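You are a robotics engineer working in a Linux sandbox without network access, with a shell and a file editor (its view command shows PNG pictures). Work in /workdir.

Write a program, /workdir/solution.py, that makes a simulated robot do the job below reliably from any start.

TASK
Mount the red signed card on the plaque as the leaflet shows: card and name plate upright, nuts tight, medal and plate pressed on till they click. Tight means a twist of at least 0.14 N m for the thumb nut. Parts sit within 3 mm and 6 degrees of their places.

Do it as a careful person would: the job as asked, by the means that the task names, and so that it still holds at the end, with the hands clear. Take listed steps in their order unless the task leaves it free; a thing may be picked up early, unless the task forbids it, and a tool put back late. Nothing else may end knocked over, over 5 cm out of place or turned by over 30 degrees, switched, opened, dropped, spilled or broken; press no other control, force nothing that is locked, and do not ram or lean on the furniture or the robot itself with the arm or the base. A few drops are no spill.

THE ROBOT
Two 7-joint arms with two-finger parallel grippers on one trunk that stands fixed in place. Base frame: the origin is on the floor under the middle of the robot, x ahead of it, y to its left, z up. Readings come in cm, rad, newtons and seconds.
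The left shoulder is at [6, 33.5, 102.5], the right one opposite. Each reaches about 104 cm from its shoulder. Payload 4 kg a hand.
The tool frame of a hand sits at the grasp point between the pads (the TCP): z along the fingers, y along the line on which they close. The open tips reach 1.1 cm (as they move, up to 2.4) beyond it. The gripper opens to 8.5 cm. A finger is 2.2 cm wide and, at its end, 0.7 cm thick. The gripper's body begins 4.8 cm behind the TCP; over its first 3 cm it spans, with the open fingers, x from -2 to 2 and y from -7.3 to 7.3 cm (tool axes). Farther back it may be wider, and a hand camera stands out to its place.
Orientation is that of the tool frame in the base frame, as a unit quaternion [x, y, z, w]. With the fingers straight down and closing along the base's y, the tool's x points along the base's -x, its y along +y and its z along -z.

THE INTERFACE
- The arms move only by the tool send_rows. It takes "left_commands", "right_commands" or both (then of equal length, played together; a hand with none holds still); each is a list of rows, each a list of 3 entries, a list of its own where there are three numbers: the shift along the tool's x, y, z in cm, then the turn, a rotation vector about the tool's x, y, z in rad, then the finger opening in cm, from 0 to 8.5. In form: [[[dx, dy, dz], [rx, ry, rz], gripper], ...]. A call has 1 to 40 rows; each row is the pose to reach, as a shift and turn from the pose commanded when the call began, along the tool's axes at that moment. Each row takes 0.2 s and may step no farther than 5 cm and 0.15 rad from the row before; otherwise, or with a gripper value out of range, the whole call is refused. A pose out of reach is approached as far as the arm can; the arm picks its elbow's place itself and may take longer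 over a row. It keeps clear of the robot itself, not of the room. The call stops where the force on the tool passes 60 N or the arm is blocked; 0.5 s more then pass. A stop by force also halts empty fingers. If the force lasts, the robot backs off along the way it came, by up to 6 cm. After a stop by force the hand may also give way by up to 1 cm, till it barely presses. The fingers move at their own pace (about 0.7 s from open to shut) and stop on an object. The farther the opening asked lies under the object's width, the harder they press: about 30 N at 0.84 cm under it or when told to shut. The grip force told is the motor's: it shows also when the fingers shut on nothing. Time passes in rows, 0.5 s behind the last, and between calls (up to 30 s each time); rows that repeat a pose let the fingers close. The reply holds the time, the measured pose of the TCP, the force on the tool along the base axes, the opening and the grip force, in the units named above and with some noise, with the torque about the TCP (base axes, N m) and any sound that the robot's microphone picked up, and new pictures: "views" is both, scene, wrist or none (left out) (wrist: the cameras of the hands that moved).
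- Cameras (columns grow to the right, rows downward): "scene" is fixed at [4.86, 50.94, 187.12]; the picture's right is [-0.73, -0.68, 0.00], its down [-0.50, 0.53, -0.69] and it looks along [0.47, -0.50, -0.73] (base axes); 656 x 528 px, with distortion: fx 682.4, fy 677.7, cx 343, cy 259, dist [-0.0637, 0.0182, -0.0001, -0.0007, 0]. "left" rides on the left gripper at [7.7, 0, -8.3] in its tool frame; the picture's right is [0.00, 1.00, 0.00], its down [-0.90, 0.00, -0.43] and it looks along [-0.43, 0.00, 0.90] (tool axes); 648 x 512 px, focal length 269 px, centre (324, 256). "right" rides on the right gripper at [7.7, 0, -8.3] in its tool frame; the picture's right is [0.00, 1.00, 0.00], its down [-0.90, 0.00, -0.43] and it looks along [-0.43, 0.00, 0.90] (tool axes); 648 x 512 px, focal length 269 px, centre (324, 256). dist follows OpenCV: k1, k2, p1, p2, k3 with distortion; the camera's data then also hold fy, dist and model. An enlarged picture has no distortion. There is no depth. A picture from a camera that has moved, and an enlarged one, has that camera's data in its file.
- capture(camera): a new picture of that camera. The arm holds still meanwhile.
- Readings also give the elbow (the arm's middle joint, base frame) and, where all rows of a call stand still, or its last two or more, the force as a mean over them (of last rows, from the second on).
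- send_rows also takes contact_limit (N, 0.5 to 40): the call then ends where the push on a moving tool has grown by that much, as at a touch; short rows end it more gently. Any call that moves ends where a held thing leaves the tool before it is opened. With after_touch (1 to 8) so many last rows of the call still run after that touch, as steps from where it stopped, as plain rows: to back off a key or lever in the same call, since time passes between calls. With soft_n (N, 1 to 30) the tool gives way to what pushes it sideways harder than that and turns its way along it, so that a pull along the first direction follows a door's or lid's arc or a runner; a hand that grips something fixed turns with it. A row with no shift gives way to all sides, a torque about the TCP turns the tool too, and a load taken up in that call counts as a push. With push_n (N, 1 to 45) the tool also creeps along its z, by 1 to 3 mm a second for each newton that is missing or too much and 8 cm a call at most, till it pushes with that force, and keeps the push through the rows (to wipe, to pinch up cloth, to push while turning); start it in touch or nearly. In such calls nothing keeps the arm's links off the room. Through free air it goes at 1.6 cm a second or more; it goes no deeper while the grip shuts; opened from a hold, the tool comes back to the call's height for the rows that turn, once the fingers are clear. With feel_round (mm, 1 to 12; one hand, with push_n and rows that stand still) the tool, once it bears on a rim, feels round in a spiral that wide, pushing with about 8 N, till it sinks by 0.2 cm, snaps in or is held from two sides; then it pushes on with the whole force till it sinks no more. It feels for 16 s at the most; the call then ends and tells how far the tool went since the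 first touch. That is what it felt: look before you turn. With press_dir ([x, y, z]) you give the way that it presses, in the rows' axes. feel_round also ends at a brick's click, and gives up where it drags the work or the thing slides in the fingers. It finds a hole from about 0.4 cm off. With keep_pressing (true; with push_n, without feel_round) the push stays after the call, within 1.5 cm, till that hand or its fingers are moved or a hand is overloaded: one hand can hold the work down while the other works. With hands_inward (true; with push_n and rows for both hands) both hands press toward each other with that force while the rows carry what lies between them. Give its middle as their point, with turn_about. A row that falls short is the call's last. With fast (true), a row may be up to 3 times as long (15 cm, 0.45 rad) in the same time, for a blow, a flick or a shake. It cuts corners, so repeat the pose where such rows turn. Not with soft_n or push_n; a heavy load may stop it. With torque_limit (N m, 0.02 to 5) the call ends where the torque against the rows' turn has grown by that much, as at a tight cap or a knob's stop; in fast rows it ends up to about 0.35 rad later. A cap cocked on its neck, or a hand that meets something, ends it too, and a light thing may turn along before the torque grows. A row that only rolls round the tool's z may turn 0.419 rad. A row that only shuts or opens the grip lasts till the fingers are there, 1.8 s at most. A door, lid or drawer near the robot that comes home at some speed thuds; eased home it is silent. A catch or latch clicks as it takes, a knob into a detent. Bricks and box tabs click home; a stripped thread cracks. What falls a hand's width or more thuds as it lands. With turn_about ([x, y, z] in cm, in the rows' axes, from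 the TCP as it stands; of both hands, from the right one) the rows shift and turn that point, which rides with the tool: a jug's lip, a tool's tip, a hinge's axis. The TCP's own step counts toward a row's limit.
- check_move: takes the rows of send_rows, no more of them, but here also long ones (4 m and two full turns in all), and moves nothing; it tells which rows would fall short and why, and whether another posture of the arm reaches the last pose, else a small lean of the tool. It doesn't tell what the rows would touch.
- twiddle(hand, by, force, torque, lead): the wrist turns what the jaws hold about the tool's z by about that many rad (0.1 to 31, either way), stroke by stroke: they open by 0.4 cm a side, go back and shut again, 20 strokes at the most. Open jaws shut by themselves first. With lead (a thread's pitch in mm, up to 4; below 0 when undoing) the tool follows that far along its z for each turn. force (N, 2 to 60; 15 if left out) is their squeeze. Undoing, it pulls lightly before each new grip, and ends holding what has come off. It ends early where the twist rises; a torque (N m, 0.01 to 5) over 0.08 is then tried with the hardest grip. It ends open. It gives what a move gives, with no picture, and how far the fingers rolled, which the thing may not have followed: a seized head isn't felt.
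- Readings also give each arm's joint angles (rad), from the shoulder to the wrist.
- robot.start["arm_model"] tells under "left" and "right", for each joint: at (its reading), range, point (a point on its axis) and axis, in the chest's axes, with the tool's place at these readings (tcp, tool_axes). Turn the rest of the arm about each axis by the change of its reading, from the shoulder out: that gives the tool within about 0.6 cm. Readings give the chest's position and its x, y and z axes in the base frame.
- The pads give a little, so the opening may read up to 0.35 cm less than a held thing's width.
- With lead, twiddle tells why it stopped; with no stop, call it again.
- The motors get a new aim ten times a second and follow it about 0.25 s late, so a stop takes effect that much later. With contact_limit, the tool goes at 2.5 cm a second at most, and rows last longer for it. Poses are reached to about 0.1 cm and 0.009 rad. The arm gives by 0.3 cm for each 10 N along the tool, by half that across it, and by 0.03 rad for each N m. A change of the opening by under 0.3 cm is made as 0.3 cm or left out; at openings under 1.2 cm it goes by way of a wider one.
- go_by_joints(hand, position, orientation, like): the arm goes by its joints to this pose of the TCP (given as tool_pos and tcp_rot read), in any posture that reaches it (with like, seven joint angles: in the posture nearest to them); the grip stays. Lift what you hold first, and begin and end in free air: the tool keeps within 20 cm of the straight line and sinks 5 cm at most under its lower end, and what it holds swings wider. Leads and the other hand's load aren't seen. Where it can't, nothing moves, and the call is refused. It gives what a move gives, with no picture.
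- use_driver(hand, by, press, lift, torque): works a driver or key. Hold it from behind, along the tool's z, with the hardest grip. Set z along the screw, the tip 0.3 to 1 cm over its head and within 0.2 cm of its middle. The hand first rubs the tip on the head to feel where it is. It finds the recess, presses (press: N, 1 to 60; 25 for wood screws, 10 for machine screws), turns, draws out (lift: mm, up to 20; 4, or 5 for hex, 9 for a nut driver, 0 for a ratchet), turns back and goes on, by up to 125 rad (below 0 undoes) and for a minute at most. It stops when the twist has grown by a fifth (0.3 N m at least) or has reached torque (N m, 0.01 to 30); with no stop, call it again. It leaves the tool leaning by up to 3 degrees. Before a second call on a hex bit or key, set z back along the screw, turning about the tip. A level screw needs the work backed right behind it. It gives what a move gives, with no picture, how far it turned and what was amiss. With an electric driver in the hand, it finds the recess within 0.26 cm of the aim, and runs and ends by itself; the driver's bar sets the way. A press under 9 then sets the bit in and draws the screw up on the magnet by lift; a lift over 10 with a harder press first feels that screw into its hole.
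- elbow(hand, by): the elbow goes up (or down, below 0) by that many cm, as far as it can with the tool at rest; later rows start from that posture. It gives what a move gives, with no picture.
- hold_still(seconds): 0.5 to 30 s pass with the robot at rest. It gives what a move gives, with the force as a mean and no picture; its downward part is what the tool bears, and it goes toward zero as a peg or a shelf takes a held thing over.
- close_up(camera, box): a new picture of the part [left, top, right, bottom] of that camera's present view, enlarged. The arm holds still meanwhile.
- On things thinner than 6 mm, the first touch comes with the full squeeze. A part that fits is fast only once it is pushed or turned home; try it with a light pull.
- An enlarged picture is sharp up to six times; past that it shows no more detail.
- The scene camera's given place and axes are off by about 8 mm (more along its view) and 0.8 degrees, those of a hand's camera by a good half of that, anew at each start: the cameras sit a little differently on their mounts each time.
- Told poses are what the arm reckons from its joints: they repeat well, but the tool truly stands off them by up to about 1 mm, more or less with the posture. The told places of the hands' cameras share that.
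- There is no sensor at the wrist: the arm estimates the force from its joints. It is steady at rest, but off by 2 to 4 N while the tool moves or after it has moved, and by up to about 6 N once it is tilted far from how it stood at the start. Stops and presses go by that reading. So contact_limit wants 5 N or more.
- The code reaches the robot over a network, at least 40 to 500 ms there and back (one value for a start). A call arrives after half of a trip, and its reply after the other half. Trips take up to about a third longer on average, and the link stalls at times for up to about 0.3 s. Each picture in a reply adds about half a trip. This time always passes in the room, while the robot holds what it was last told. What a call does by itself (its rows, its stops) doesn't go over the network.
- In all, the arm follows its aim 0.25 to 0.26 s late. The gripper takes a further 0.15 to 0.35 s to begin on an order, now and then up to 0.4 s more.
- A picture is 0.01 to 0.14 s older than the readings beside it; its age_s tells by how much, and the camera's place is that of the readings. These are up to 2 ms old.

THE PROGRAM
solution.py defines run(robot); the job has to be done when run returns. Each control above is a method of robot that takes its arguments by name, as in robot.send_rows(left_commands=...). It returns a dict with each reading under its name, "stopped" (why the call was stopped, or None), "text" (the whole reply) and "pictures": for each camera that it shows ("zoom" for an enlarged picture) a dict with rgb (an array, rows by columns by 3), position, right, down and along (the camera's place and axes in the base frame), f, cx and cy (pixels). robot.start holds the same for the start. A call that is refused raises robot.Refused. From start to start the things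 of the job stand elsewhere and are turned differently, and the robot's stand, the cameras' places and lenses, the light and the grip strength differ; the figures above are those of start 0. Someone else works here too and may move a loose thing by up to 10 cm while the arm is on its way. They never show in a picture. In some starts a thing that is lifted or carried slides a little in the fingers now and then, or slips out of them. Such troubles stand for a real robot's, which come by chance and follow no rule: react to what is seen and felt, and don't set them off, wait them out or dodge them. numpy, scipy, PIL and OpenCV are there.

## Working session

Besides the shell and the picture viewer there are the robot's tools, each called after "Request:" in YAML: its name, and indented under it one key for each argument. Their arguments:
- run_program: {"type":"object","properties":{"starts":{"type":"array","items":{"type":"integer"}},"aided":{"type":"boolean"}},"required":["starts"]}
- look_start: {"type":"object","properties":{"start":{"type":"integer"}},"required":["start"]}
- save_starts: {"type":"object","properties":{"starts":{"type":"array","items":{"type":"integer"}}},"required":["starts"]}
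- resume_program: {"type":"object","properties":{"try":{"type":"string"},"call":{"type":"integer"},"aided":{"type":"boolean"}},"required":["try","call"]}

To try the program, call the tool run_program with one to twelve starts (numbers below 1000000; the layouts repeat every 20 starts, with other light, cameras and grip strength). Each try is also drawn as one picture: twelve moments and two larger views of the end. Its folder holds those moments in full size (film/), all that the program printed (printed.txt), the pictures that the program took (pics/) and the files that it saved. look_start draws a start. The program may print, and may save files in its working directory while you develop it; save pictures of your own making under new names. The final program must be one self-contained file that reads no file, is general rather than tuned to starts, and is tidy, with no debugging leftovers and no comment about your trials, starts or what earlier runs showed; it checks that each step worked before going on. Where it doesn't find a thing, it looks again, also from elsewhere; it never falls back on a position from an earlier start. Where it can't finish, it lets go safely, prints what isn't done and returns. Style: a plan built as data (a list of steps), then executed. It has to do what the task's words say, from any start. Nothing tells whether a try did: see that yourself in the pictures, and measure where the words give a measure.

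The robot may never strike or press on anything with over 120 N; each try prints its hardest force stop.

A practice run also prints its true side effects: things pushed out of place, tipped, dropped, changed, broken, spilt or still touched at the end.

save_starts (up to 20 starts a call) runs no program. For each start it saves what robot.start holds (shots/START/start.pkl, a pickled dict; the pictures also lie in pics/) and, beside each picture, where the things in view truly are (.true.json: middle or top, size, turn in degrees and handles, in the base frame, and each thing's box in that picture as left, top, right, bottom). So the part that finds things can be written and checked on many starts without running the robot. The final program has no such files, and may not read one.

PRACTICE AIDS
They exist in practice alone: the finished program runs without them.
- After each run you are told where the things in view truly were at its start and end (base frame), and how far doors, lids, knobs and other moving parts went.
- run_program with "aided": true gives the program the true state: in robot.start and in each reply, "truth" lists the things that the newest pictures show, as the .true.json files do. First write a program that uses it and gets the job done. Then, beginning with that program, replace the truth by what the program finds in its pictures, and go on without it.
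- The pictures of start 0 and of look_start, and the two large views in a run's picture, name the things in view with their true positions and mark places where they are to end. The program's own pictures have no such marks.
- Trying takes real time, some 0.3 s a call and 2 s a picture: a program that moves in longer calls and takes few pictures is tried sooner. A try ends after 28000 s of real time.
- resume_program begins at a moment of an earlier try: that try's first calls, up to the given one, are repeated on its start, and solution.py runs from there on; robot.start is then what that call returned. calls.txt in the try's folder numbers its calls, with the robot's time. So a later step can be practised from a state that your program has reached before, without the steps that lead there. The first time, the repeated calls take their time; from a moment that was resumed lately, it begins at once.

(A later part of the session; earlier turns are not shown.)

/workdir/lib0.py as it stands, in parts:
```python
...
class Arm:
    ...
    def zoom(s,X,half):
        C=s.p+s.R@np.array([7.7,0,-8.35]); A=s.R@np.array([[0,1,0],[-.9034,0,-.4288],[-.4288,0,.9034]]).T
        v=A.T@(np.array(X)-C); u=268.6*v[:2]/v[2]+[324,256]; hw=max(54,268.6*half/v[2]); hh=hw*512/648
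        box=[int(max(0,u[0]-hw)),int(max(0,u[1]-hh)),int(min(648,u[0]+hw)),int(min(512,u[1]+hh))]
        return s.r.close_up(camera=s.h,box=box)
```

View /workdir/tmp/end024.png

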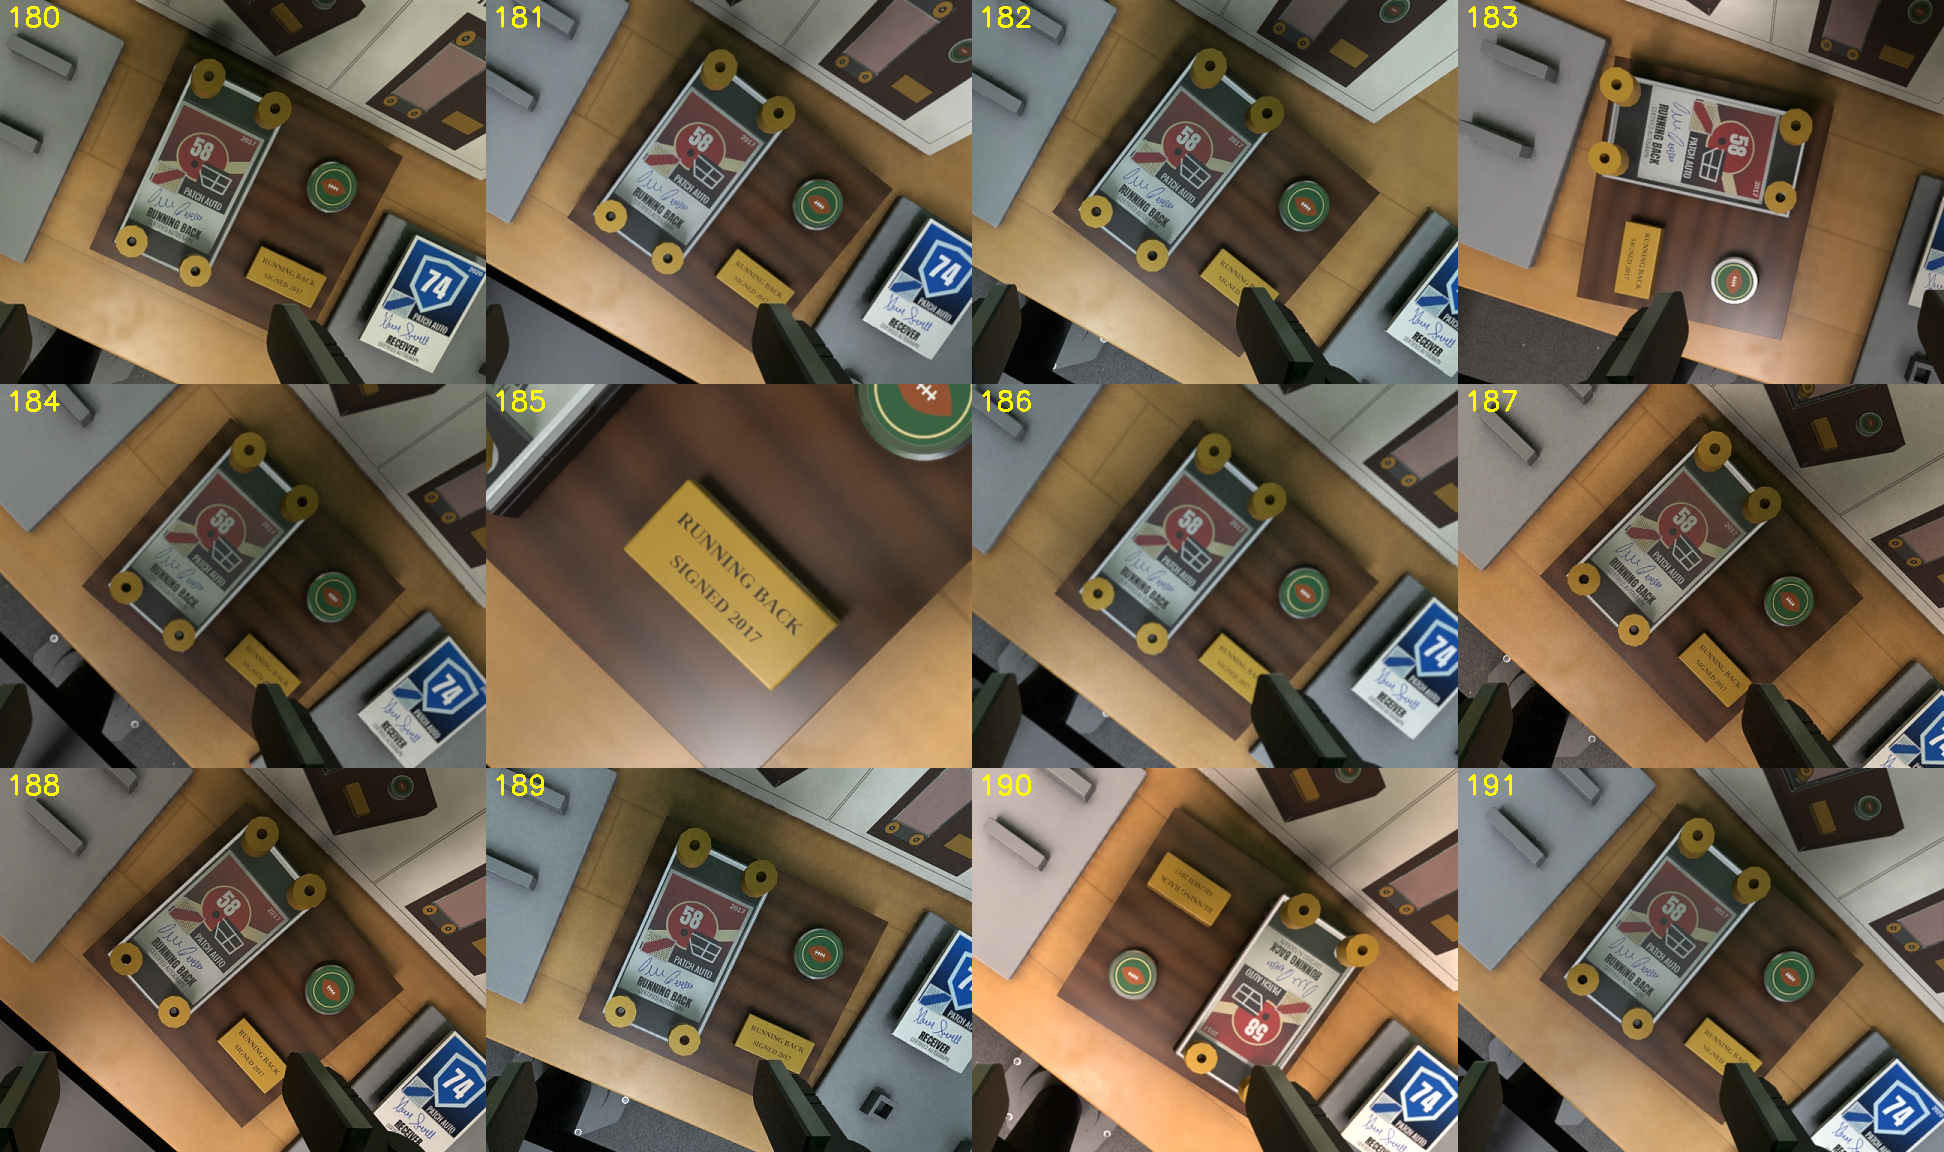

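```bash
cd /workdir; for k in "medal" "name plate"; do echo "== $k (aside/rise/deg)"; grep -h "accept $k" runs/02[0-3]_start*/log.txt | awk '{for(i=1;i<=NF;i++){if($i=="rise")r=$(i+1); if($i=="deg")d=$(i+1); if($i=="aside")a=$(i+1)}; printf "%s/%s/%s ", a,r,d}'; echo; done; echo; echo "sounds:"; grep -ho "heard[^|]*" runs/02[0-3]_start*/log.txt | cut -c1-40 | sort | uniq -c | sort -rn | head; echo "crack:"; grep -il crack runs/02[0-3]_start*/log.txt; grep -h -B1 -A3 "torque asked" runs/023_start152/log.txt | cut -c1-330 | head -24; grep -h "press " runs/023_start*/log.txt | cut -c1-120 | head -30
```

```text
== medal (aside/rise/deg)
0.05/0.10/0.30 0.03/0.09/0.50 0.03/-0.02/1.91 0.05/-0.03/4.27 0.04/0.07/0.99 0.02/0.06/1.70 0.01/0.06/0.98 0.02/0.09/1.17 0.05/-0.05/3.39 0.01/0.04/2.96 0.02/-0.01/3.83 0.00/-0.02/1.41 0.02/-0.01/1.53 0.02/-0.01/0.86 0.02/0.00/0.11 0.03/0.04/0.57 0.04/-0.01/1.38 0.01/0.04/0.24 0.05/-0.08/0.14 0.09/0.15/1.17 0.06/0.03/0.03 0.05/0.13/0.91 0.01/0.07/0.64 0.02/0.10/0.29 0.04/0.10/0.05 0.08/0.05/0.80 0.05/0.10/0.63 0.04/0.04/0.24 0.11/0.12/0.08 0.07/0.08/0.06 0.08/0.06/0.19 0.05/0.06/0.92 0.08/0.13/0.06 0.05/0.07/0.89 0.04/0.12/0.24 0.09/0.15/0.31 0.01/0.07/0.28 0.05/0.14/0.22 
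== name plate (aside/rise/deg)
0.01/0.12/1.09 0.01/0.16/1.53 0.06/-0.08/1.40 0.02/0.12/1.19 0.02/0.12/1.70 0.01/0.13/1.27 0.02/0.03/0.79 0.03/0.11/1.26 0.01/0.18/2.05 0.02/0.05/0.75 0.02/0.05/0.47 0.02/0.16/0.94 0.03/0.05/2.00 0.04/0.01/1.74 0.06/-0.05/0.70 0.03/0.15/1.18 0.01/0.12/0.85 0.03/0.15/0.59 0.05/0.10/1.90 0.01/0.11/1.04 0.02/0.08/0.98 0.02/0.08/1.68 0.01/0.11/1.22 0.03/0.04/0.97 0.06/0.16/0.95 0.03/0.04/1.25 0.03/-0.01/1.01 0.07/-0.01/1.43 0.01/0.11/1.04 0.04/0.04/1.34 0.02/0.11/0.12 0.07/0.21/1.04 0.01/0.10/1.07 0.03/0.13/2.05 0.01/0.14/1.06 0.02/0.05/1.57 0.02/0.12/1.05 

sounds:
     68 heard: snap
      8 heard: snap 
      1 heard: thud
crack:
 623 #259 twiddle [32.20 -12.30 98.40|135.5° t0.3°] open 2.95 F [0.700 -1.400 -1.300] 15.71
 671 #260    > twiddle stopped: the twist at the wrist rose to the torque asked for
 671 #260 twiddle [32.17 -12.13 98.31|-57.7° t0.3°] open 2.95 F [0.000 -1.600 -1.800] 6.30
 679 #267 plaque left [38.84 -7.00 95.13|-4.0° t0.2°] 0.53
 679 #267 accept thumb nut score 0.54 aside 0.02 rise 0.06 deg 0.84 [0.017 -0.018 0.040]
--
 839 #286 twiddle [37.51 -1.28 98.49|135.5° t1.0°] open 3.20 F [0.100 -1.800 -1.500] 15.71
 879 #287    > twiddle stopped: the twist at the wrist rose to the torque asked for
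 879 #287 twiddle [37.57 -1.21 98.49|-178.2° t0.8°] open 3.17 F [0.200 -1.100 -0.500] 5.85
 890 #295 plaque left [38.83 -7.01 95.10|-4.0° t0.2°] 0.61
 890 #295 accept thumb nut score 0.57 aside 0.02 rise 0.08 deg 2.11 [-0.016 0.012 0.044]
--
1064 #317 twiddle [32.90 -0.82 98.46|6.0° t0.7°] open 2.95 F [0.300 -1.400 -1.500] 15.71
1104 #318    > twiddle stopped: the twist at the wrist rose to the torque asked for
1104 #318 twiddle [32.89 -0.87 98.48|49.7° t0.3°] open 2.95 F [1.200 -0.700 -1.500] 5.85
1130 #329 plaque left [38.83 -6.94 95.15|-4.0° t0.2°] 0.56
1130 #329 accept thumb nut score 0.59 aside 0.02 rise 0.13 deg 2.91 [0.008 -0.017 0.074]
--
1302 #352 twiddle [36.70 -12.67 98.45|115.1° t0.8°] open 2.95 F [-0.300 -1.800 -1.200] 15.71
1351 #353    > twiddle stopped: the twist at the wrist rose to the torque asked for
1351 #353 twiddle [36.69 -12.50 98.32|-89.9° t0.5°] open 2.95 F [0.200 -0.800 -1.900] 6.51
1359 #360 plaque left [38.82 -6.99 95.14|-4.1° t0.2°] 0.64
1359 #360 accept thumb nut score 0.59 aside 0.02 rise 0.07 deg 1.95 [0.012 -0.015 0.037]
1359 #360 STEP 10 press the medal on
1414 #390 press right sank 0.18 F [-10.600 -8.000 45.300] 1
1430 #404 STEP 11 press the name plate on, upright
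1472 #427 press right sank 0.22 F [-11.600 -5.800 54.200] 2
1295 #349 STEP 10 press the medal on
1342 #378 press right sank 0.14 F [-7.500 -5.700 44.500] 1
1356 #392 STEP 11 press the name plate on, upright
1400 #416 press right sank 0.13 F [-10.900 -5.900 54.600] 2
1412 #360 STEP 10 press the medal on
1471 #390 press left sank -0.18 F [-1.300 0.400 3.900] 1
1491 #405 STEP 11 press the name plate on, upright
1546 #430 press right sank -0.10 F [-0.800 -1.800 3.100] 1
1346 #366 STEP 10 press the medal on
1396 #395 press right sank 0.22 F [-6.800 -2.900 34.300] 1
1410 #409 STEP 11 press the name plate on, upright
1451 #432 press right sank 0.19 F [-8.600 -4.300 40.300] 2
1589 #521 STEP 10 press the medal on
1643 #551 press right sank -0.12 F [-7.300 -2.000 45.600] 1
1659 #566 STEP 11 press the name plate on, upright
1733 #600 press right sank -0.08 F [-6.700 -7.000 48.200] 2
1530 #463 STEP 10 press the medal on
1717 #544 press right sank 0.15 F [-1.800 0.700 1.700] 1
1732 #558 STEP 11 press the name plate on, upright
1778 #582 press left sank 0.16 F [-0.300 1.100 2.500] 1
1498 #395 STEP 10 press the medal on
1550 #418 press right sank 0.32 F [-8.800 -5.800 44.100] 1
1569 #432 STEP 11 press the name plate on, upright
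1626 #456 press right sank 0.36 F [-8.100 -1.500 41.500] 2
1309 #370 STEP 10 press the medal on
1434 #449 press right sank 0.22 F [-7.700 -2.700 38.700] 1
```

```bash
cd /workdir; grep -n "medal" runs/023_start15[2-5]/log.txt | cut -c1-250 | head -60; cat dev/log.py
```

```text
runs/023_start152/log.txt:16: 194 #91 sighting medal 0.43 [28.32 -21.90 94.83|83.1° t0.0°]
runs/023_start152/log.txt:17: 205 #97 inspect right medal [28.320 -21.899 94.829] -> [28.24 -22.06 95.28|73.3° t0.5°] fit 0.83 colour 0.68 above 0.84
runs/023_start152/log.txt:128:1359 #360 STEP 10 press the medal on
runs/023_start152/log.txt:129:1359 #360 plan medal right final w 3.60 held [-0.00 0.00 1.57|15.0° t180.0°] pick [28.24 -22.04 96.85|88.3° t179.5°] place [44.06 -3.75 97.53|10.9° t179.8°]
runs/023_start152/log.txt:131:1371 #367 plan medal right final w 3.60 held [-0.00 0.00 1.57|15.0° t180.0°] pick [28.24 -22.04 96.85|88.3° t179.5°] place [44.03 -3.70 97.53|10.9° t179.8°]
runs/023_start152/log.txt:132:1376 #370 confirm medal [0.014 -0.013 0.059] [-0.090 -0.970 0.232] joint 0.79 own 0.70
runs/023_start152/log.txt:133:1382 #373 grip medal right [28.24 -22.07 96.92|88.5° t179.3°] open 3.60 N 31.40 miss [-0.015 0.008 0.012] F [-1.900 1.100 0.800]
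runs/023_start152/log.txt:134:1384 #376 hold medal FIRM 0.81[-0.028 0.011 -0.000]-0.01 0.81[-0.038 0.010 0.013]-0.20
runs/023_start152/log.txt:135:1393 #380 hold medal FIRM 0.78[-0.002 0.001 0.000]-0.00 0.79[-0.011 0.000 0.014]-0.12
runs/023_start152/log.txt:138:1402 #385 insert medal rise 0.17 off [-0.052 -0.040] F [1.600 2.100 -9.300] N 31.50
runs/023_start152/log.txt:141:1430 #404 accept medal score 0.79 aside 0.05 rise 0.10 deg 0.63 [-0.006 -0.048 0.100]
runs/023_start153/log.txt:16: 173 #87 sighting medal 0.45 [41.43 -24.71 94.80|166.2° t0.0°]
runs/023_start153/log.txt:17: 182 #93 inspect right medal [41.428 -24.707 94.803] -> [41.21 -24.84 95.27|147.9° t0.2°] fit 0.82 colour 0.64 above 0.87
runs/023_start153/log.txt:129:1295 #349 STEP 10 press the medal on
runs/023_start153/log.txt:130:1295 #349 plan medal right final w 3.60 held [0.00 0.00 1.57|-90.0° t180.0°] pick [41.21 -24.84 96.84|57.9° t179.8°] place [53.14 -7.62 97.58|-4.6° t179.9°]
runs/023_start153/log.txt:132:1306 #356 plan medal right final w 3.60 held [0.00 0.00 1.57|-90.0° t180.0°] pick [41.21 -24.84 96.84|57.9° t179.8°] place [53.14 -7.49 97.47|-4.8° t180.0°]
runs/023_start153/log.txt:133:1310 #359 confirm medal [0.006 -0.013 0.034] [-0.769 0.070 0.078] joint 0.79 own 0.73
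runs/023_start153/log.txt:134:1314 #362 grip medal right [41.24 -24.91 96.88|58.0° t179.3°] open 3.60 N 20.30 miss [0.019 -0.060 0.003] F [0.200 0.400 1.500]
runs/023_start153/log.txt:135:1317 #365 hold medal FIRM 0.80[-0.028 -0.010 -0.000]0.01 0.81[-0.051 -0.009 0.032]-0.22
runs/023_start153/log.txt:136:1323 #368 hold medal FIRM 0.80[-0.002 -0.002 0.001]0.01 0.81[-0.028 -0.001 0.041]-0.33
runs/023_start153/log.txt:138:1331 #373 insert medal rise 0.22 off [-0.016 -0.002] F [-1.200 -1.300 5.800] N 21.10
runs/023_start153/log.txt:142:1356 #392 accept medal score 0.82 aside 0.04 rise 0.04 deg 0.24 [0.040 -0.017 0.043]
runs/023_start154/log.txt:16: 203 #88 sighting medal 0.55 [45.75 -35.56 94.92|110.8° t0.0°]
runs/023_start154/log.txt:17: 214 #94 inspect right medal [45.748 -35.559 94.920] -> [45.87 -35.78 94.43|131.2° t0.6°] fit 0.82 colour 0.63 above -0.10
runs/023_start154/log.txt:130:1412 #360 STEP 10 press the medal on
runs/023_start154/log.txt:131:1412 #360 plan medal right final w 3.60 held [-0.00 0.00 1.57|-135.0° t180.0°] pick [45.87 -35.80 96.00|-3.8° t179.4°] place [41.63 3.70 97.56|41.7° t179.5°]
runs/023_start154/log.txt:133:1425 #367 plan medal right final w 3.60 held [-0.00 0.00 1.57|-135.0° t180.0°] pick [45.87 -35.80 96.00|-3.8° t179.4°] place [41.70 3.79 97.51|41.6° t179.5°]
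runs/023_start154/log.txt:134:1430 #370 confirm medal [-0.006 -0.005 0.035] [0.066 0.098 -0.027] joint 0.81 own 0.77
runs/023_start154/log.txt:135:1436 #373 grip medal right [45.89 -35.81 96.06|-3.8° t179.5°] open 3.56 N 26.20 miss [-0.028 -0.011 0.022] F [1.600 0.100 -0.400]
runs/023_start154/log.txt:136:1439 #376 hold medal FIRM 0.77[0.001 0.022 0.000]0.03 0.78[-0.001 0.022 0.005]0.30
runs/023_start154/log.txt:137:1446 #379 hold medal FIRM 0.82[0.000 0.004 0.000]0.02 0.82[0.001 0.003 -0.000]0.21
runs/023_start154/log.txt:139:1455 #384 insert medal rise 0.17 off [0.025 -0.016] F [1.000 -0.500 3.400] N 26.00
runs/023_start154/log.txt:144:1491 #405 accept medal score 0.81 aside 0.11 rise 0.12 deg 0.08 [0.016 -0.105 0.122]
runs/023_start155/log.txt:16: 176 #87 sighting medal 0.50 [50.33 -22.10 94.82|83.1° t0.0°]
runs/023_start155/log.txt:17: 185 #93 inspect right medal [50.330 -22.104 94.816] -> [50.03 -22.05 95.43|80.3° t12.2°] fit 0.81 colour 0.67 above 0.97
runs/023_start155/log.txt:132:1346 #366 STEP 10 press the medal on
runs/023_start155/log.txt:133:1346 #366 plan medal right final w 3.60 held [0.00 0.00 1.57|-60.0° t180.0°] pick [49.70 -22.00 96.97|20.8° t167.8°] place [62.09 -9.32 97.55|29.0° t179.9°]
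runs/023_start155/log.txt:135:1358 #373 plan medal right final w 3.60 held [0.00 0.00 1.57|-60.0° t180.0°] pick [49.70 -22.00 96.97|20.8° t167.8°] place [62.00 -9.40 97.56|28.7° t179.9°]
runs/023_start155/log.txt:136:1362 #376 confirm medal [0.005 -0.006 -0.004] [0.351 0.140 -0.001] joint 0.79 own 0.76
runs/023_start155/log.txt:137:1368 #379 grip medal right [49.76 -22.02 96.96|20.7° t168.1°] open 3.60 N 36.20 miss [-0.036 -0.031 -0.017] F [-0.200 0.400 0.400]
runs/023_start155/log.txt:138:1370 #382 hold medal FIRM 0.79[-0.006 0.015 0.000]-0.02 0.80[-0.027 0.015 0.028]-0.36
runs/023_start155/log.txt:139:1376 #385 hold medal FIRM 0.81[-0.001 0.002 0.000]-0.02 0.81[-0.023 0.001 0.030]-0.36
runs/023_start155/log.txt:141:1384 #390 insert medal rise 0.21 off [0.062 0.011] F [-0.700 -0.100 4.100] N 35.70
runs/023_start155/log.txt:145:1410 #409 accept medal score 0.82 aside 0.07 rise 0.08 deg 0.06 [0.069 -0.001 0.081]
import os,pickle,time,traceback
_LOG=open('log.txt','w'); _S={'n':0,'clock':0,'cap':3400}
class _Cap(BaseException): pass
def _f(x):
    if isinstance(x,np.ndarray) and x.shape==(4,4): return '[%.2f %.2f %.2f|%.1f° t%.1f°]'%(*x[:3,3],np.degrees(heading(x)),np.degrees(np.arccos(np.clip(x[2,2],-1,1))))
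    if isinstance(x,np.ndarray): return '['+' '.join('%.3f'%v for v in x.ravel())+']'
    if isinstance(x,(float,np.floating)): return '%.2f'%x
    return str(x)
def dbg(*a): print('%4.0f #%d'%(_S['clock'],_S['n']),*map(_f,a),file=_LOG,flush=True)
def dpic(tag,views,*pairs):
    os.makedirs('dbg',exist_ok=True)
    pickle.dump(dict(views=[dict(png=cv2.imencode('.png',v.rgb)[1],f=v.focal,c=v.middle,tool=v.tool,camera=v.camera,opening=v.opening) for v in views],pairs=[(k,p) for k,p in pairs]),open('dbg/%04d_%s.pkl'%(_S['n'],tag.replace(' ','_')),'wb'))
def _shared(robot): return {'robot':robot,**{k:v for k,v in globals().items() if isinstance(v,(Kind,Shape)) or (isinstance(v,type) and v.__module__==Job.__module__)}}
def checkpoint(job,step):
    index=[s is step for s in PLAN].index(True); dbg('STEP',index,step.title)
    ids={id(v):k for k,v in _shared(job.motion.arms[0].robot).items()}
    class P(pickle.Pickler):
        def persistent_id(s,o): return ids.get(id(o))
    with open('state_%d_%d.pkl'%(index,_S['n']),'wb') as f: P(f).dump(job)
def _resume(robot,path):
    index,_S['n']=map(int,path[:-4].split('_')[-2:]); names=_shared(robot)
    class U(pickle.Unpickler):
        def persistent_load(s,k): return names[k]
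    return U(open(path,'rb')).load(),index
class _Spy:
    def __init__(s,robot): s._r=robot; s.start=robot.start; s.Refused=robot.Refused
    def __getattr__(s,name):
        def call(**k):
            if _S['clock']>_S['cap']: raise _Cap()
            try: r=getattr(s._r,name)(**k)
            except s.Refused as e: dbg('REFUSED',name,e); raise
            _S['n']+=1; _S['clock']=r.get('clock',_S['clock'])
            odd=[l for l in r['text'].splitlines() if any(w in l for w in('reach','sound','hear','click','thud','crack','left the','stopped','slid','slip','first touch'))]
            if odd: dbg('   >',name,' | '.join(odd).split('; the commanded pose')[0].replace('the force on the tool changed by as much as was asked','TOUCH')[:200],*[l for l in odd[1:] if 'stopped' not in l])
            return r
        return call
_run=run
def run(robot):
    t=time.time()
    try: _run(_Spy(robot))
    except _Cap: dbg('CAP'); print('CAPPED')
    except Exception: dbg(traceback.format_exc()); print(traceback.format_exc()[-400:])
    dbg('END real',time.time()-t,'cpu',time.process_time())
```

```bash
cd /workdir; for f in runs/0{18,19,20,21,22,23}_start*/log.txt; do d=$(grep "accept medal" $f | tail -1 | awk '{for(i=1;i<=NF;i++) if($i=="deg") print $(i+1)}'); if [ -n "$d" ] && python3 -c "import sys; sys.exit(0 if $d>2.4 else 1)"; then echo "=== $f $d"; sed -n '/STEP 10/,/STEP 11/p' $f | tail -16 | cut -c1-215; fi; done
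```

```text
=== runs/018_start80/log.txt 3.89
1360 #368 STEP 10 press the medal on
1360 #368 plan medal right final w 3.60 held [-0.00 0.00 1.57|-30.0° t180.0°] pick [43.00 -23.28 97.00|-1.2° t170.5°] place [60.37 -13.06 97.59|61.5° t179.8°]
1373 #375 plaque right [56.56 -8.12 95.17|-88.3° t0.2°] 0.52
1373 #375 plan medal right final w 3.60 held [0.00 0.00 1.57|-45.0° t180.0°] pick [43.00 -23.28 97.00|-16.4° t170.5°] place [60.32 -13.01 97.52|46.7° t179.8°]
1378 #378 confirm medal [0.025 -0.006 -0.045] [0.144 -0.415 0.580] joint 0.66 own 0.83
1383 #381 grip medal right [43.00 -23.30 96.96|-15.9° t170.1°] open 3.57 N 20.00 miss [0.016 -0.012 0.013] F [-1.100 -0.300 1.200]
1386 #384 hold medal FIRM 0.77[-0.015 0.038 -0.000]-0.04 0.78[-0.068 0.036 0.067]-0.85
1392 #387 hold medal FIRM 0.80[-0.004 0.006 -0.000]-0.06 0.81[-0.041 0.005 0.046]-0.82
1394 #389 confirm plaque [-0.004 -0.003 -0.005] [-0.002 0.002 -0.012] joint 0.47 own 0.39
1400 #392 insert medal rise 0.23 off [0.042 -0.017] F [-1.200 -1.300 4.400] N 20.50
1414 #397    > send_rows heard: snap
1414 #397 press right sank 0.20 F [-5.900 -4.300 39.200] 1
1423 #405 plaque right [56.56 -8.13 95.15|-88.4° t0.2°] 0.51
1423 #405 accept medal score 0.45 aside 0.04 rise 0.21 deg 3.89 [-0.022 0.031 0.106]
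1423 #405 STEP 11 press the name plate on, upright
=== runs/018_start83/log.txt 5.29
1693 #487 STEP 10 press the medal on
1693 #487 plan medal right final w 3.60 held [0.00 0.00 1.57|-45.0° t180.0°] pick [49.22 -33.15 96.88|-6.4° t179.4°] place [54.32 -18.80 97.55|-38.7° t179.5°]
1699 #490 confirm medal [-0.002 -0.004 -0.002] [-0.180 -0.267 0.255] joint 0.75 own 0.84
1705 #493 grip medal right [49.19 -33.16 96.90|-6.2° t179.8°] open 3.55 N 27.40 miss [0.018 -0.014 0.020] F [-3.600 -0.700 0.800]
1708 #496 hold medal FIRM 0.82[-0.029 0.058 -0.001]0.01 0.82[-0.024 0.057 -0.010]0.21
1713 #499 hold medal FIRM 0.80[-0.001 0.004 -0.000]-0.01 0.80[0.002 0.003 -0.005]0.01
1716 #501 confirm plaque [0.002 0.001 -0.002] [-0.000 -0.002 0.010] joint 0.52 own 0.54
1722 #504 insert medal rise 0.17 off [-0.044 -0.009] F [-2.100 -2.600 6.300] N 27.80
1733 #508    > send_rows heard: snap
1736 #509 press right sank -0.10 F [-14.000 -8.300 57.200] 1
1741 #512 SHORT right [57.39 -22.53 109.21|19.3° t159.9°] [57.41 -22.49 108.10|19.3° t160.6°] [0.098 0.279 -0.087 1.475 -0.037 1.054 0.173] (np.float64(18.754404552332808), np.float64(1.0679104026728945), np.float64
1748 #518 plaque right [58.90 -14.65 95.18|-173.7° t0.5°] 0.58
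1748 #518 accept medal score 0.41 aside 0.01 rise 0.27 deg 5.29 [0.002 -0.014 0.130]
1748 #518 STEP 11 press the name plate on, upright
=== runs/018_start84/log.txt 4.36
1395 #392 plaque right [43.64 5.56 95.12|-86.2° t0.0°] 0.57
1395 #392 plan medal right final w 3.60 held [0.00 0.00 1.57|-45.0° t180.0°] pick [38.05 -29.12 96.06|-42.3° t179.8°] place [47.56 0.81 97.50|48.8° t180.0°]
1402 #395 confirm medal [0.006 0.018 0.062] [0.126 -0.970 0.272] joint 0.64 own 0.77
1408 #398 grip medal right [38.00 -29.06 96.17|-42.2° t179.2°] open 3.55 N 32.50 miss [0.051 0.006 0.050] F [0.000 0.400 3.100]
1410 #401 hold medal FIRM 0.76[-0.045 -0.001 -0.001]0.05 0.81[-0.115 -0.001 0.083]-0.37
1418 #405 hold medal FIRM 0.77[-0.003 -0.001 0.001]0.04 0.81[-0.059 0.000 0.069]-0.40
1421 #407 confirm plaque [0.004 -0.004 0.007] [0.001 -0.001 0.021] joint 0.51 own 0.36
1426 #410    > send_rows stopped in row 10 (right hand): TOUCH
1426 #410 insert medal rise 0.58 off [0.020 -0.025] F [-0.400 0.000 1.500] N 32.90
1434 #411    > send_rows the right tool went since the first touch: [-0.13, -0.22, 0.03] | stopped in row 2 (right hand): it sank and bears again, or is held from two sides
1434 #411 insert medal rise 0.24 off [-0.120 -0.255] F [0.200 -0.500 1.200] N 32.90
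1447 #416    > send_rows heard: snap
1447 #416 press right sank 0.21 F [-6.000 -5.600 43.700] 1
1456 #424 plaque right [43.62 5.43 95.15|-86.7° t0.0°] 0.60
1456 #424 accept medal score 0.45 aside 0.04 rise 0.13 deg 4.36 [0.037 -0.004 0.032]
1456 #424 STEP 11 press the name plate on, upright
=== runs/018_start86/log.txt 5.26
1333 #343 STEP 10 press the medal on
1333 #343 plan medal right final w 3.60 held [0.00 0.00 1.57|-120.0° t180.0°] pick [52.85 -37.45 96.06|-54.8° t179.1°] place [47.46 -8.85 97.57|-31.2° t179.7°]
1345 #350 plaque right [43.93 -3.72 95.11|-90.6° t0.3°] 0.45
1345 #350 plan medal right final w 3.60 held [0.00 0.00 1.57|-120.0° t180.0°] pick [52.85 -37.45 96.06|-54.8° t179.1°] place [47.47 -8.75 97.51|-30.6° t179.7°]
1352 #353 confirm medal [0.012 0.012 0.043] [0.007 -0.222 -0.490] joint 0.68 own 0.78
1358 #356 grip medal right [52.78 -37.47 96.07|-55.4° t179.2°] open 3.56 N 33.10 miss [0.031 -0.081 -0.034] F [1.500 -0.500 0.200]
1360 #359 hold medal FIRM 0.79[-0.014 -0.005 0.000]0.01 0.82[-0.070 -0.008 0.079]-0.74
1367 #362 hold medal FIRM 0.77[0.000 0.001 0.001]0.02 0.80[-0.056 -0.002 0.079]-0.72
1369 #364 confirm plaque [-0.001 0.000 0.001] [-0.001 -0.001 0.017] joint 0.42 own 0.43
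1375 #367 insert medal rise 0.21 off [-0.081 0.030] F [-3.000 -0.300 5.500] N 34.10
1388 #372    > send_rows heard: snap
1388 #372 press right sank 0.21 F [-8.600 -4.400 44.100] 1
1398 #380 plaque right [43.91 -3.68 95.10|-90.7° t0.3°] 0.46
1398 #380 accept medal score 0.43 aside 0.03 rise 0.25 deg 5.26 [0.014 -0.028 0.134]
1398 #380 STEP 11 press the name plate on, upright
=== runs/018_start87/log.txt 3.42
1331 #400 STEP 10 press the medal on
1331 #400 plan medal right final w 3.60 held [0.00 0.00 1.57|-45.0° t180.0°] pick [39.08 -32.02 96.14|-0.1° t176.4°] place [53.81 1.83 97.51|42.8° t179.8°]
1342 #407 plaque right [50.34 7.01 95.12|-92.1° t0.2°] 0.52
1342 #407 plan medal right final w 3.60 held [0.00 0.00 1.57|-45.0° t180.0°] pick [39.08 -32.02 96.14|-0.1° t176.4°] place [53.76 1.89 97.49|42.9° t179.8°]
1347 #410 confirm medal [0.003 -0.004 -0.025] [0.067 0.307 0.261] joint 0.79 own 0.83
1352 #413 grip medal right [39.04 -32.04 96.15|-0.2° t176.6°] open 3.56 N 32.30 miss [0.046 -0.015 0.039] F [0.500 1.800 2.700]
1354 #416 hold medal FIRM 0.81[-0.012 0.027 0.000]0.04 0.82[-0.033 0.028 0.026]-0.03
1361 #419 hold medal FIRM 0.81[-0.002 0.001 0.000]0.01 0.82[-0.014 0.002 0.015]-0.07
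1363 #421 confirm plaque [0.001 0.008 0.008] [-0.004 0.002 -0.024] joint 0.49 own 0.45
1368 #424 insert medal rise 0.20 off [-0.004 -0.048] F [0.400 -0.500 6.400] N 32.50
1385 #430    > send_rows heard: snap
1385 #430 press left sank 0.17 F [-4.400 6.400 40.300] 1
1398 #439 plaque right [50.34 7.00 95.16|-92.1° t0.2°] 0.48
1398 #439 accept medal score 0.42 aside 0.04 rise 0.20 deg 3.42 [-0.036 0.002 0.111]
1398 #439 STEP 11 press the name plate on, upright
=== runs/018_start89/log.txt 3.73
1857 #738 STEP 10 press the medal on
1857 #738 plan medal right final w 3.60 held [-0.00 0.00 1.57|-60.0° t180.0°] pick [44.20 -50.66 96.13|-60.5° t179.7°] place [52.06 -18.76 97.63|29.8° t179.8°]
1868 #745 plaque right [48.49 -13.71 95.20|-90.3° t0.2°] 0.63
1868 #745 plan medal right final w 3.60 held [-0.00 0.00 1.57|-60.0° t180.0°] pick [44.20 -50.66 96.13|-60.5° t179.7°] place [52.05 -18.73 97.59|29.7° t179.8°]
1874 #748 confirm medal [0.000 0.002 0.004] [-0.144 -0.239 -0.029] joint 0.63 own 0.51
1878 #751 grip medal right [44.18 -50.67 96.16|-60.5° t179.3°] open 3.61 N 34.00 miss [-0.008 -0.019 0.028] F [0.600 1.200 1.000]
1881 #754 hold medal FIRM 0.80[-0.059 -0.014 -0.002]-0.10 0.82[-0.089 -0.012 0.039]-0.90
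1888 #758 hold medal FIRM 0.82[-0.003 -0.000 -0.000]-0.06 0.83[-0.025 0.001 0.032]-0.67
1890 #760 confirm plaque [-0.001 -0.001 -0.009] [0.000 0.000 -0.011] joint 0.53 own 0.40
1896 #763 insert medal rise 0.17 off [0.027 -0.019] F [-0.900 -0.400 6.600] N 33.60
1904 #767    > send_rows heard: snap
1907 #768    > send_rows stopped in row 6 (right hand): the force on the tool passed its limit at 61 N (the readings are from after the stop)
1907 #768 press right sank -0.11 F [0.700 0.200 3.200] 1
1914 #776 plaque right [48.52 -13.74 95.23|-90.3° t0.2°] 0.60
1914 #776 accept medal score 0.45 aside 0.03 rise 0.26 deg 3.73 [-0.026 -0.012 0.160]
1914 #776 STEP 11 press the name plate on, upright
=== runs/018_start90/log.txt 3.59
1372 #367 plaque right [55.47 5.97 95.21|95.7° t0.3°] 0.50
1372 #367 plan medal right final w 3.60 held [0.00 0.00 1.57|-75.0° t180.0°] pick [66.66 -20.99 96.07|69.9° t179.5°] place [51.40 10.58 97.60|20.7° t179.7°]
1377 #370 confirm medal [-0.002 0.000 -0.003] [-0.187 0.059 0.031] joint 0.68 own 0.55
1383 #373 grip medal right [66.68 -20.98 96.06|69.9° t179.4°] open 3.52 N 33.60 miss [-0.018 -0.023 -0.005] F [-0.800 -2.000 1.100]
1386 #376 hold medal FIRM 0.81[-0.026 -0.023 -0.001]-0.03 0.80[-0.016 -0.024 -0.015]0.01
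1392 #379 hold medal FIRM 0.80[-0.001 -0.004 -0.000]-0.02 0.80[0.005 -0.004 -0.008]-0.02
1395 #381 confirm plaque [-0.009 0.016 -0.042] [-0.001 -0.002 -0.041] joint 0.47 own 0.54
1401 #384    > send_rows stopped in row 11 (right hand): TOUCH
1401 #384 insert medal rise 0.44 off [-0.105 0.010] F [-1.200 -3.800 -0.100] N 33.30
1409 #385    > send_rows the right tool went since the first touch: [-0.16, -0.27, 0.02] | stopped in row 2 (right hand): it sank and bears again, or is held from two sides
1409 #385 insert medal rise 0.17 off [-0.253 -0.270] F [-2.500 -1.900 0.000] N 33.30
1426 #391    > send_rows heard: snap
1426 #391 press left sank 0.20 F [-5.300 5.900 41.500] 1
1439 #400 plaque right [55.37 5.76 95.19|96.4° t0.3°] 0.54
1439 #400 accept medal score 0.44 aside 0.03 rise 0.18 deg 3.59 [-0.014 0.028 0.075]
1439 #400 STEP 11 press the name plate on, upright
=== runs/019_start81/log.txt 2.55
1326 #388 STEP 10 press the medal on
1326 #388 plan medal right final w 3.60 held [0.00 0.00 1.57|-75.0° t180.0°] pick [31.85 -30.39 97.24|14.9° t179.6°] place [42.64 -19.24 97.56|8.0° t179.8°]
1337 #395 plaque right [39.61 -13.93 95.17|-97.2° t0.2°] 0.49
1337 #395 plan medal right final w 3.60 held [0.00 0.00 1.57|-75.0° t180.0°] pick [31.85 -30.39 97.24|14.9° t179.6°] place [42.55 -19.34 97.56|7.8° t179.8°]
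1340 #398 confirm medal [-0.000 -0.013 0.006] [-0.251 -0.300 -0.124] joint 0.76 own 0.75
1345 #401 grip medal right [31.85 -30.41 97.23|14.8° t179.6°] open 3.53 N 23.10 miss [-0.009 0.006 -0.020] F [-2.100 1.600 1.700]
1347 #404 hold medal FIRM 0.78[0.004 -0.008 0.001]0.06 0.80[-0.026 -0.010 0.043]-0.13
1351 #407 hold medal FIRM 0.76[-0.003 -0.000 0.001]0.03 0.78[-0.046 -0.002 0.060]-0.45
1353 #409 confirm plaque [-0.000 0.002 -0.006] [0.002 -0.001 0.011] joint 0.42 own 0.27
1359 #412 insert medal rise 0.22 off [-0.038 0.067] F [-4.300 0.000 8.900] N 24.10
1373 #418    > send_rows heard: snap | stopped in row 8 (right hand): TOUCH
1373 #418 press right sank 0.24 F [-3.000 0.900 3.800] 1
1384 #427 plaque right [39.61 -13.94 95.21|-97.3° t0.2°] 0.46
1384 #427 accept medal score 0.41 aside 0.07 rise 0.16 deg 2.55 [-0.061 -0.029 0.155]
1384 #427 STEP 11 press the name plate on, upright
=== runs/020_start106/log.txt 4.27
1340 #670 SETBACK the medal has slipped out of the fingers
1348 #677 inspect right medal [47.726 -10.194 96.245] -> [47.81 -11.94 96.63|113.7° t0.4°] fit 0.83 colour 0.63 above 2.25
1348 #677       truth True [47.8, -11.8, 95.9] yaw -66.00 tilt 0
1357 #683 plaque right [44.03 -3.90 95.05|-91.7° t0.1°] 0.63
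1357 #683 plan medal right final w 3.60 held [0.00 0.00 1.57|-75.0° t180.0°] pick [47.80 -11.95 98.21|38.7° t179.6°] place [47.48 -9.00 97.42|13.3° t179.9°]
1361 #686 confirm medal [0.002 -0.011 0.037] [-0.008 0.035 -0.143] joint 0.81 own 0.72
1366 #689 grip medal right [47.80 -11.93 98.19|38.4° t179.8°] open 3.52 N 39.70 miss [-0.009 0.021 -0.052] F [-0.700 -0.600 -1.500]
1369 #692 hold medal FIRM 0.75[0.016 0.018 0.002]0.04 0.78[-0.036 0.017 0.068]-0.46
1373 #695 hold medal FIRM 0.73[-0.002 0.001 0.001]0.02 0.76[-0.057 0.000 0.069]-0.57
1375 #697 confirm plaque [-0.003 -0.012 0.006] [0.003 0.002 0.005] joint 0.54 own 0.34
1381 #700 insert medal rise 0.23 off [0.034 0.000] F [-0.600 -0.500 5.900] N 38.90
1393 #705    > send_rows heard: snap
1393 #705 press right sank 0.15 F [-10.700 -6.500 45.600] 1
1402 #713 plaque right [44.04 -3.89 95.05|-91.6° t0.1°] 0.64
1402 #713 accept medal score 0.37 aside 0.05 rise -0.03 deg 4.27 [0.012 0.044 -0.030]
1402 #713 STEP 11 press the name plate on, upright
=== runs/021_start120/log.txt 3.39
1335 #373 STEP 10 press the medal on
1335 #373 plan medal right final w 3.60 held [0.00 0.00 1.57|-60.0° t180.0°] pick [43.01 -23.32 96.92|-30.7° t170.4°] place [60.33 -12.95 97.56|31.4° t179.8°]
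1346 #380 plaque right [56.60 -8.05 95.13|-88.5° t0.2°] 0.64
1346 #380 plan medal right final w 3.60 held [0.00 0.00 1.57|-60.0° t180.0°] pick [43.01 -23.32 96.92|-30.7° t170.4°] place [60.33 -12.95 97.52|31.5° t179.8°]
1352 #383 confirm medal [-0.001 0.009 0.026] [0.106 -0.156 -0.139] joint 0.80 own 0.77
1357 #386 grip medal right [43.07 -23.29 96.90|-31.0° t170.2°] open 3.60 N 38.80 miss [-0.032 0.051 -0.059] F [1.100 0.500 0.300]
1359 #389 hold medal FIRM 0.79[0.002 0.011 0.001]0.01 0.82[-0.055 0.015 0.071]-0.69
1366 #392 hold medal FIRM 0.77[-0.001 0.002 0.001]-0.01 0.80[-0.066 0.006 0.081]-0.88
1368 #394 confirm plaque [-0.004 0.007 0.013] [0.005 -0.003 -0.030] joint 0.65 own 0.68
1373 #397 insert medal rise 0.21 off [0.016 0.043] F [-0.100 -0.600 5.000] N 38.80
1385 #402    > send_rows heard: snap
1385 #402 press right sank 0.22 F [-8.800 -3.400 42.700] 1
1389 #405 SHORT right [55.76 -16.50 109.01|26.8° t159.9°] [55.86 -16.51 108.40|26.7° t160.3°] [0.169 0.278 -0.150 1.470 -0.014 1.058 0.164] (np.float64(18.562920213789667), np.float64(1.0648258446801409), np.float64
1394 #411 plaque right [56.63 -8.04 95.09|-88.5° t0.2°] 0.60
1394 #411 accept medal score 0.34 aside 0.05 rise -0.05 deg 3.39 [0.022 0.041 -0.050]
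1394 #411 STEP 11 press the name plate on, upright
=== runs/021_start121/log.txt 2.96
1391 #392 STEP 10 press the medal on
1391 #392 plan medal right final w 3.60 held [0.00 0.00 1.57|-75.0° t180.0°] pick [31.96 -30.35 97.23|15.3° t179.7°] place [42.56 -19.17 97.52|8.9° t179.9°]
1404 #400 plaque right [39.56 -13.80 95.16|-96.2° t0.1°] 0.64
1404 #400 plan medal right final w 3.60 held [0.00 0.00 1.57|-75.0° t180.0°] pick [31.96 -30.35 97.23|15.3° t179.7°] place [42.60 -19.15 97.55|8.8° t179.9°]
1408 #403 confirm medal [0.005 -0.009 -0.014] [0.013 0.049 -0.086] joint 0.79 own 0.75
1414 #406 grip medal right [31.98 -30.35 97.20|15.1° t179.8°] open 3.51 N 38.10 miss [-0.018 -0.004 -0.018] F [-0.100 -1.300 1.300]
1416 #409 hold medal FIRM 0.79[0.004 0.017 0.001]0.01 0.80[-0.033 0.016 0.047]-0.37
1421 #412 hold medal FIRM 0.78[-0.002 0.001 0.001]-0.00 0.80[-0.045 0.001 0.054]-0.49
1423 #414 confirm plaque [-0.003 -0.001 -0.004] [-0.001 -0.007 0.018] joint 0.60 own 0.54
1428 #417 insert medal rise 0.18 off [0.015 0.004] F [-1.900 -1.800 8.000] N 38.20
1437 #421    > send_rows heard: snap
1440 #422    > send_rows stopped in row 9 (right hand): the force on the tool passed its limit at 61 N (the readings are from after the stop)
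1440 #422 press right sank 0.19 F [-1.300 -1.200 5.200] 1
1449 #430 plaque right [39.55 -13.75 95.17|-96.2° t0.1°] 0.64
1449 #430 accept medal score 0.46 aside 0.01 rise 0.04 deg 2.96 [-0.006 -0.001 0.041]
1449 #430 STEP 11 press the name plate on, upright
=== runs/021_start122/log.txt 3.83
1492 #413 STEP 10 press the medal on
1492 #413 plan medal right final w 3.60 held [0.00 0.00 1.57|-15.0° t180.0°] pick [41.40 -32.85 96.81|48.3° t153.7°] place [52.45 -14.02 97.50|67.3° t179.7°]
1504 #420 plaque right [49.56 -8.63 95.23|-98.0° t0.3°] 0.55
1504 #420 plan medal right final w 3.60 held [0.00 0.00 1.57|-15.0° t180.0°] pick [41.40 -32.85 96.81|48.3° t153.7°] place [52.43 -14.10 97.58|67.0° t179.7°]
1509 #423 confirm medal [0.011 -0.011 0.016] [-0.115 -0.131 -0.028] joint 0.78 own 0.69
1515 #426 grip medal right [41.44 -32.84 96.76|48.2° t153.8°] open 3.60 N 34.40 miss [-0.060 -0.004 -0.045] F [0.900 0.500 0.400]
1518 #429 hold medal FIRM 0.78[-0.025 0.023 0.000]0.05 0.79[-0.054 0.022 0.037]-0.14
1524 #432 hold medal FIRM 0.79[-0.000 0.004 0.001]0.05 0.79[-0.023 0.004 0.030]-0.08
1526 #434 confirm plaque [0.006 -0.013 -0.013] [-0.002 -0.003 0.039] joint 0.55 own 0.53
1532 #437 insert medal rise 0.21 off [0.008 -0.011] F [-1.900 0.100 5.900] N 34.50
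1546 #442    > send_rows heard: snap
1546 #442 press right sank 0.21 F [-7.500 -3.800 42.800] 1
1556 #450 plaque right [49.57 -8.63 95.21|-97.9° t0.3°] 0.56
1556 #450 accept medal score 0.36 aside 0.02 rise -0.01 deg 3.83 [0.003 0.016 -0.015]
1556 #450 STEP 11 press the name plate on, upright
```

```bash
cd /workdir; tail -95 runs/024_start188/calls.txt | awk '{printf "%s:%s:%s  ", $1,$2,$4}'; echo; ls runs/024_start188/pics/*zoom.png | tail -26 | xargs -n1 basename | tr '\n' ' '; cat runs/024_start188/pics/$(ls runs/024_start188/pics | grep zoom.json | tail -1); python3 - <<'E'
import glob,cv2,numpy as np
fs=sorted(glob.glob('/workdir/runs/024_start188/pics/*zoom.png'))[-24:-4]
t=[]
for f in fs:
    im=cv2.resize(cv2.imread(f),(388,307),interpolation=cv2.INTER_AREA); cv2.putText(im,f.split('/')[-1][:3],(4,22),0,.8,(0,255,255),2); t.append(im)
cv2.imwrite('/workdir/tmp/m188.png',np.vstack([np.hstack(t[i:i+5]) for i in range(0,20,5)]))
E
```

```text
418:1461.5:twiddle  419:1462.6:send_rows  420:1467.3:send_rows  421:1472.0:send_rows  422:1473.2:send_rows  423:1477.7:send_rows  424:1478.9:hold_still  425:1479.0:close_up  426:1483.6:send_rows  427:1486.7:send_rows  428:1487.8:hold_still  429:1488.0:close_up  430:1492.9:send_rows  431:1495.4:send_rows  432:1496.6:hold_still  433:1496.8:close_up  434:1499.0:send_rows  435:1500.1:hold_still  436:1500.3:close_up  437:1503.9:send_rows  438:1505.1:hold_still  439:1505.2:close_up  440:1506.4:send_rows  441:1508.7:send_rows  442:1510.7:send_rows  443:1512.0:send_rows  444:1513.2:hold_still  445:1513.4:close_up  446:1519.2:send_rows  447:1520.4:hold_still  448:1520.5:close_up  449:1522.9:hold_still  450:1523.1:close_up  451:1524.4:send_rows  452:1525.6:hold_still  453:1528.3:send_rows  454:1542.5:send_rows  455:1543.8:send_rows  456:1544.8:send_rows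  457:1547.8:send_rows  458:1550.8:send_rows  459:1555.5:send_rows  460:1558.5:send_rows  461:1559.6:send_rows  462:1560.8:hold_still  463:1563.5:send_rows  464:1566.2:send_rows  465:1567.4:hold_still  466:1567.6:close_up  467:1570.2:send_rows  468:1572.7:send_rows  469:1573.9:hold_still  470:1574.1:close_up  471:1576.1:send_rows  472:1577.3:hold_still  473:1577.5:close_up  474:1580.1:send_rows  475:1582.4:send_rows  476:1583.6:hold_still  477:1583.8:close_up  478:1586.6:send_rows  479:1590.2:send_rows  480:1592.5:elbow  481:1593.7:hold_still  482:1593.9:close_up  483:1595.0:send_rows  484:1597.3:send_rows  485:1599.2:send_rows  486:1600.4:send_rows  487:1601.6:hold_still  488:1601.8:close_up  489:1607.5:send_rows  490:1612.2:send_rows  491:1614.2:send_rows  492:1615.4:hold_still  493:1615.6:close_up  494:1617.7:hold_still  495:1617.9:close_up  496:1619.1:send_rows  497:1620.3:hold_still  498:1623.2:send_rows  499:1625.3:send_rows  500:1626.5:send_rows  501:1627.6:send_rows  502:1632.3:send_rows  503:1634.8:send_rows  504:1635.8:send_rows  505:1637.0:hold_still  506:1639.9:send_rows  507:1641.1:hold_still  508:1641.3:close_up  509:1643.3:send_rows  510:1644.5:hold_still  511:1644.7:close_up  512:1647.7:send_rows  
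437_zoom.png 440_zoom.png 444_zoom.png 448_zoom.png 451_zoom.png 457_zoom.png 461_zoom.png 463_zoom.png 478_zoom.png 482_zoom.png 486_zoom.png 489_zoom.png 492_zoom.png 498_zoom.png 501_zoom.png 503_zoom.png 520_zoom.png 524_zoom.png 527_zoom.png 531_zoom.png 536_zoom.png 542_zoom.png 547_zoom.png 549_zoom.png 563_zoom.png 566_zoom.png {"position": [36.37, 1.77, 118.82], "right": [0.665, -0.7469, -0.0011], "down": [-0.7434, -0.662, 0.0958], "along": [-0.0723, -0.0628, -0.9954], "f": 426.6, "cx": 206.5, "cy": 311.6, "age_s": 0.091}
```

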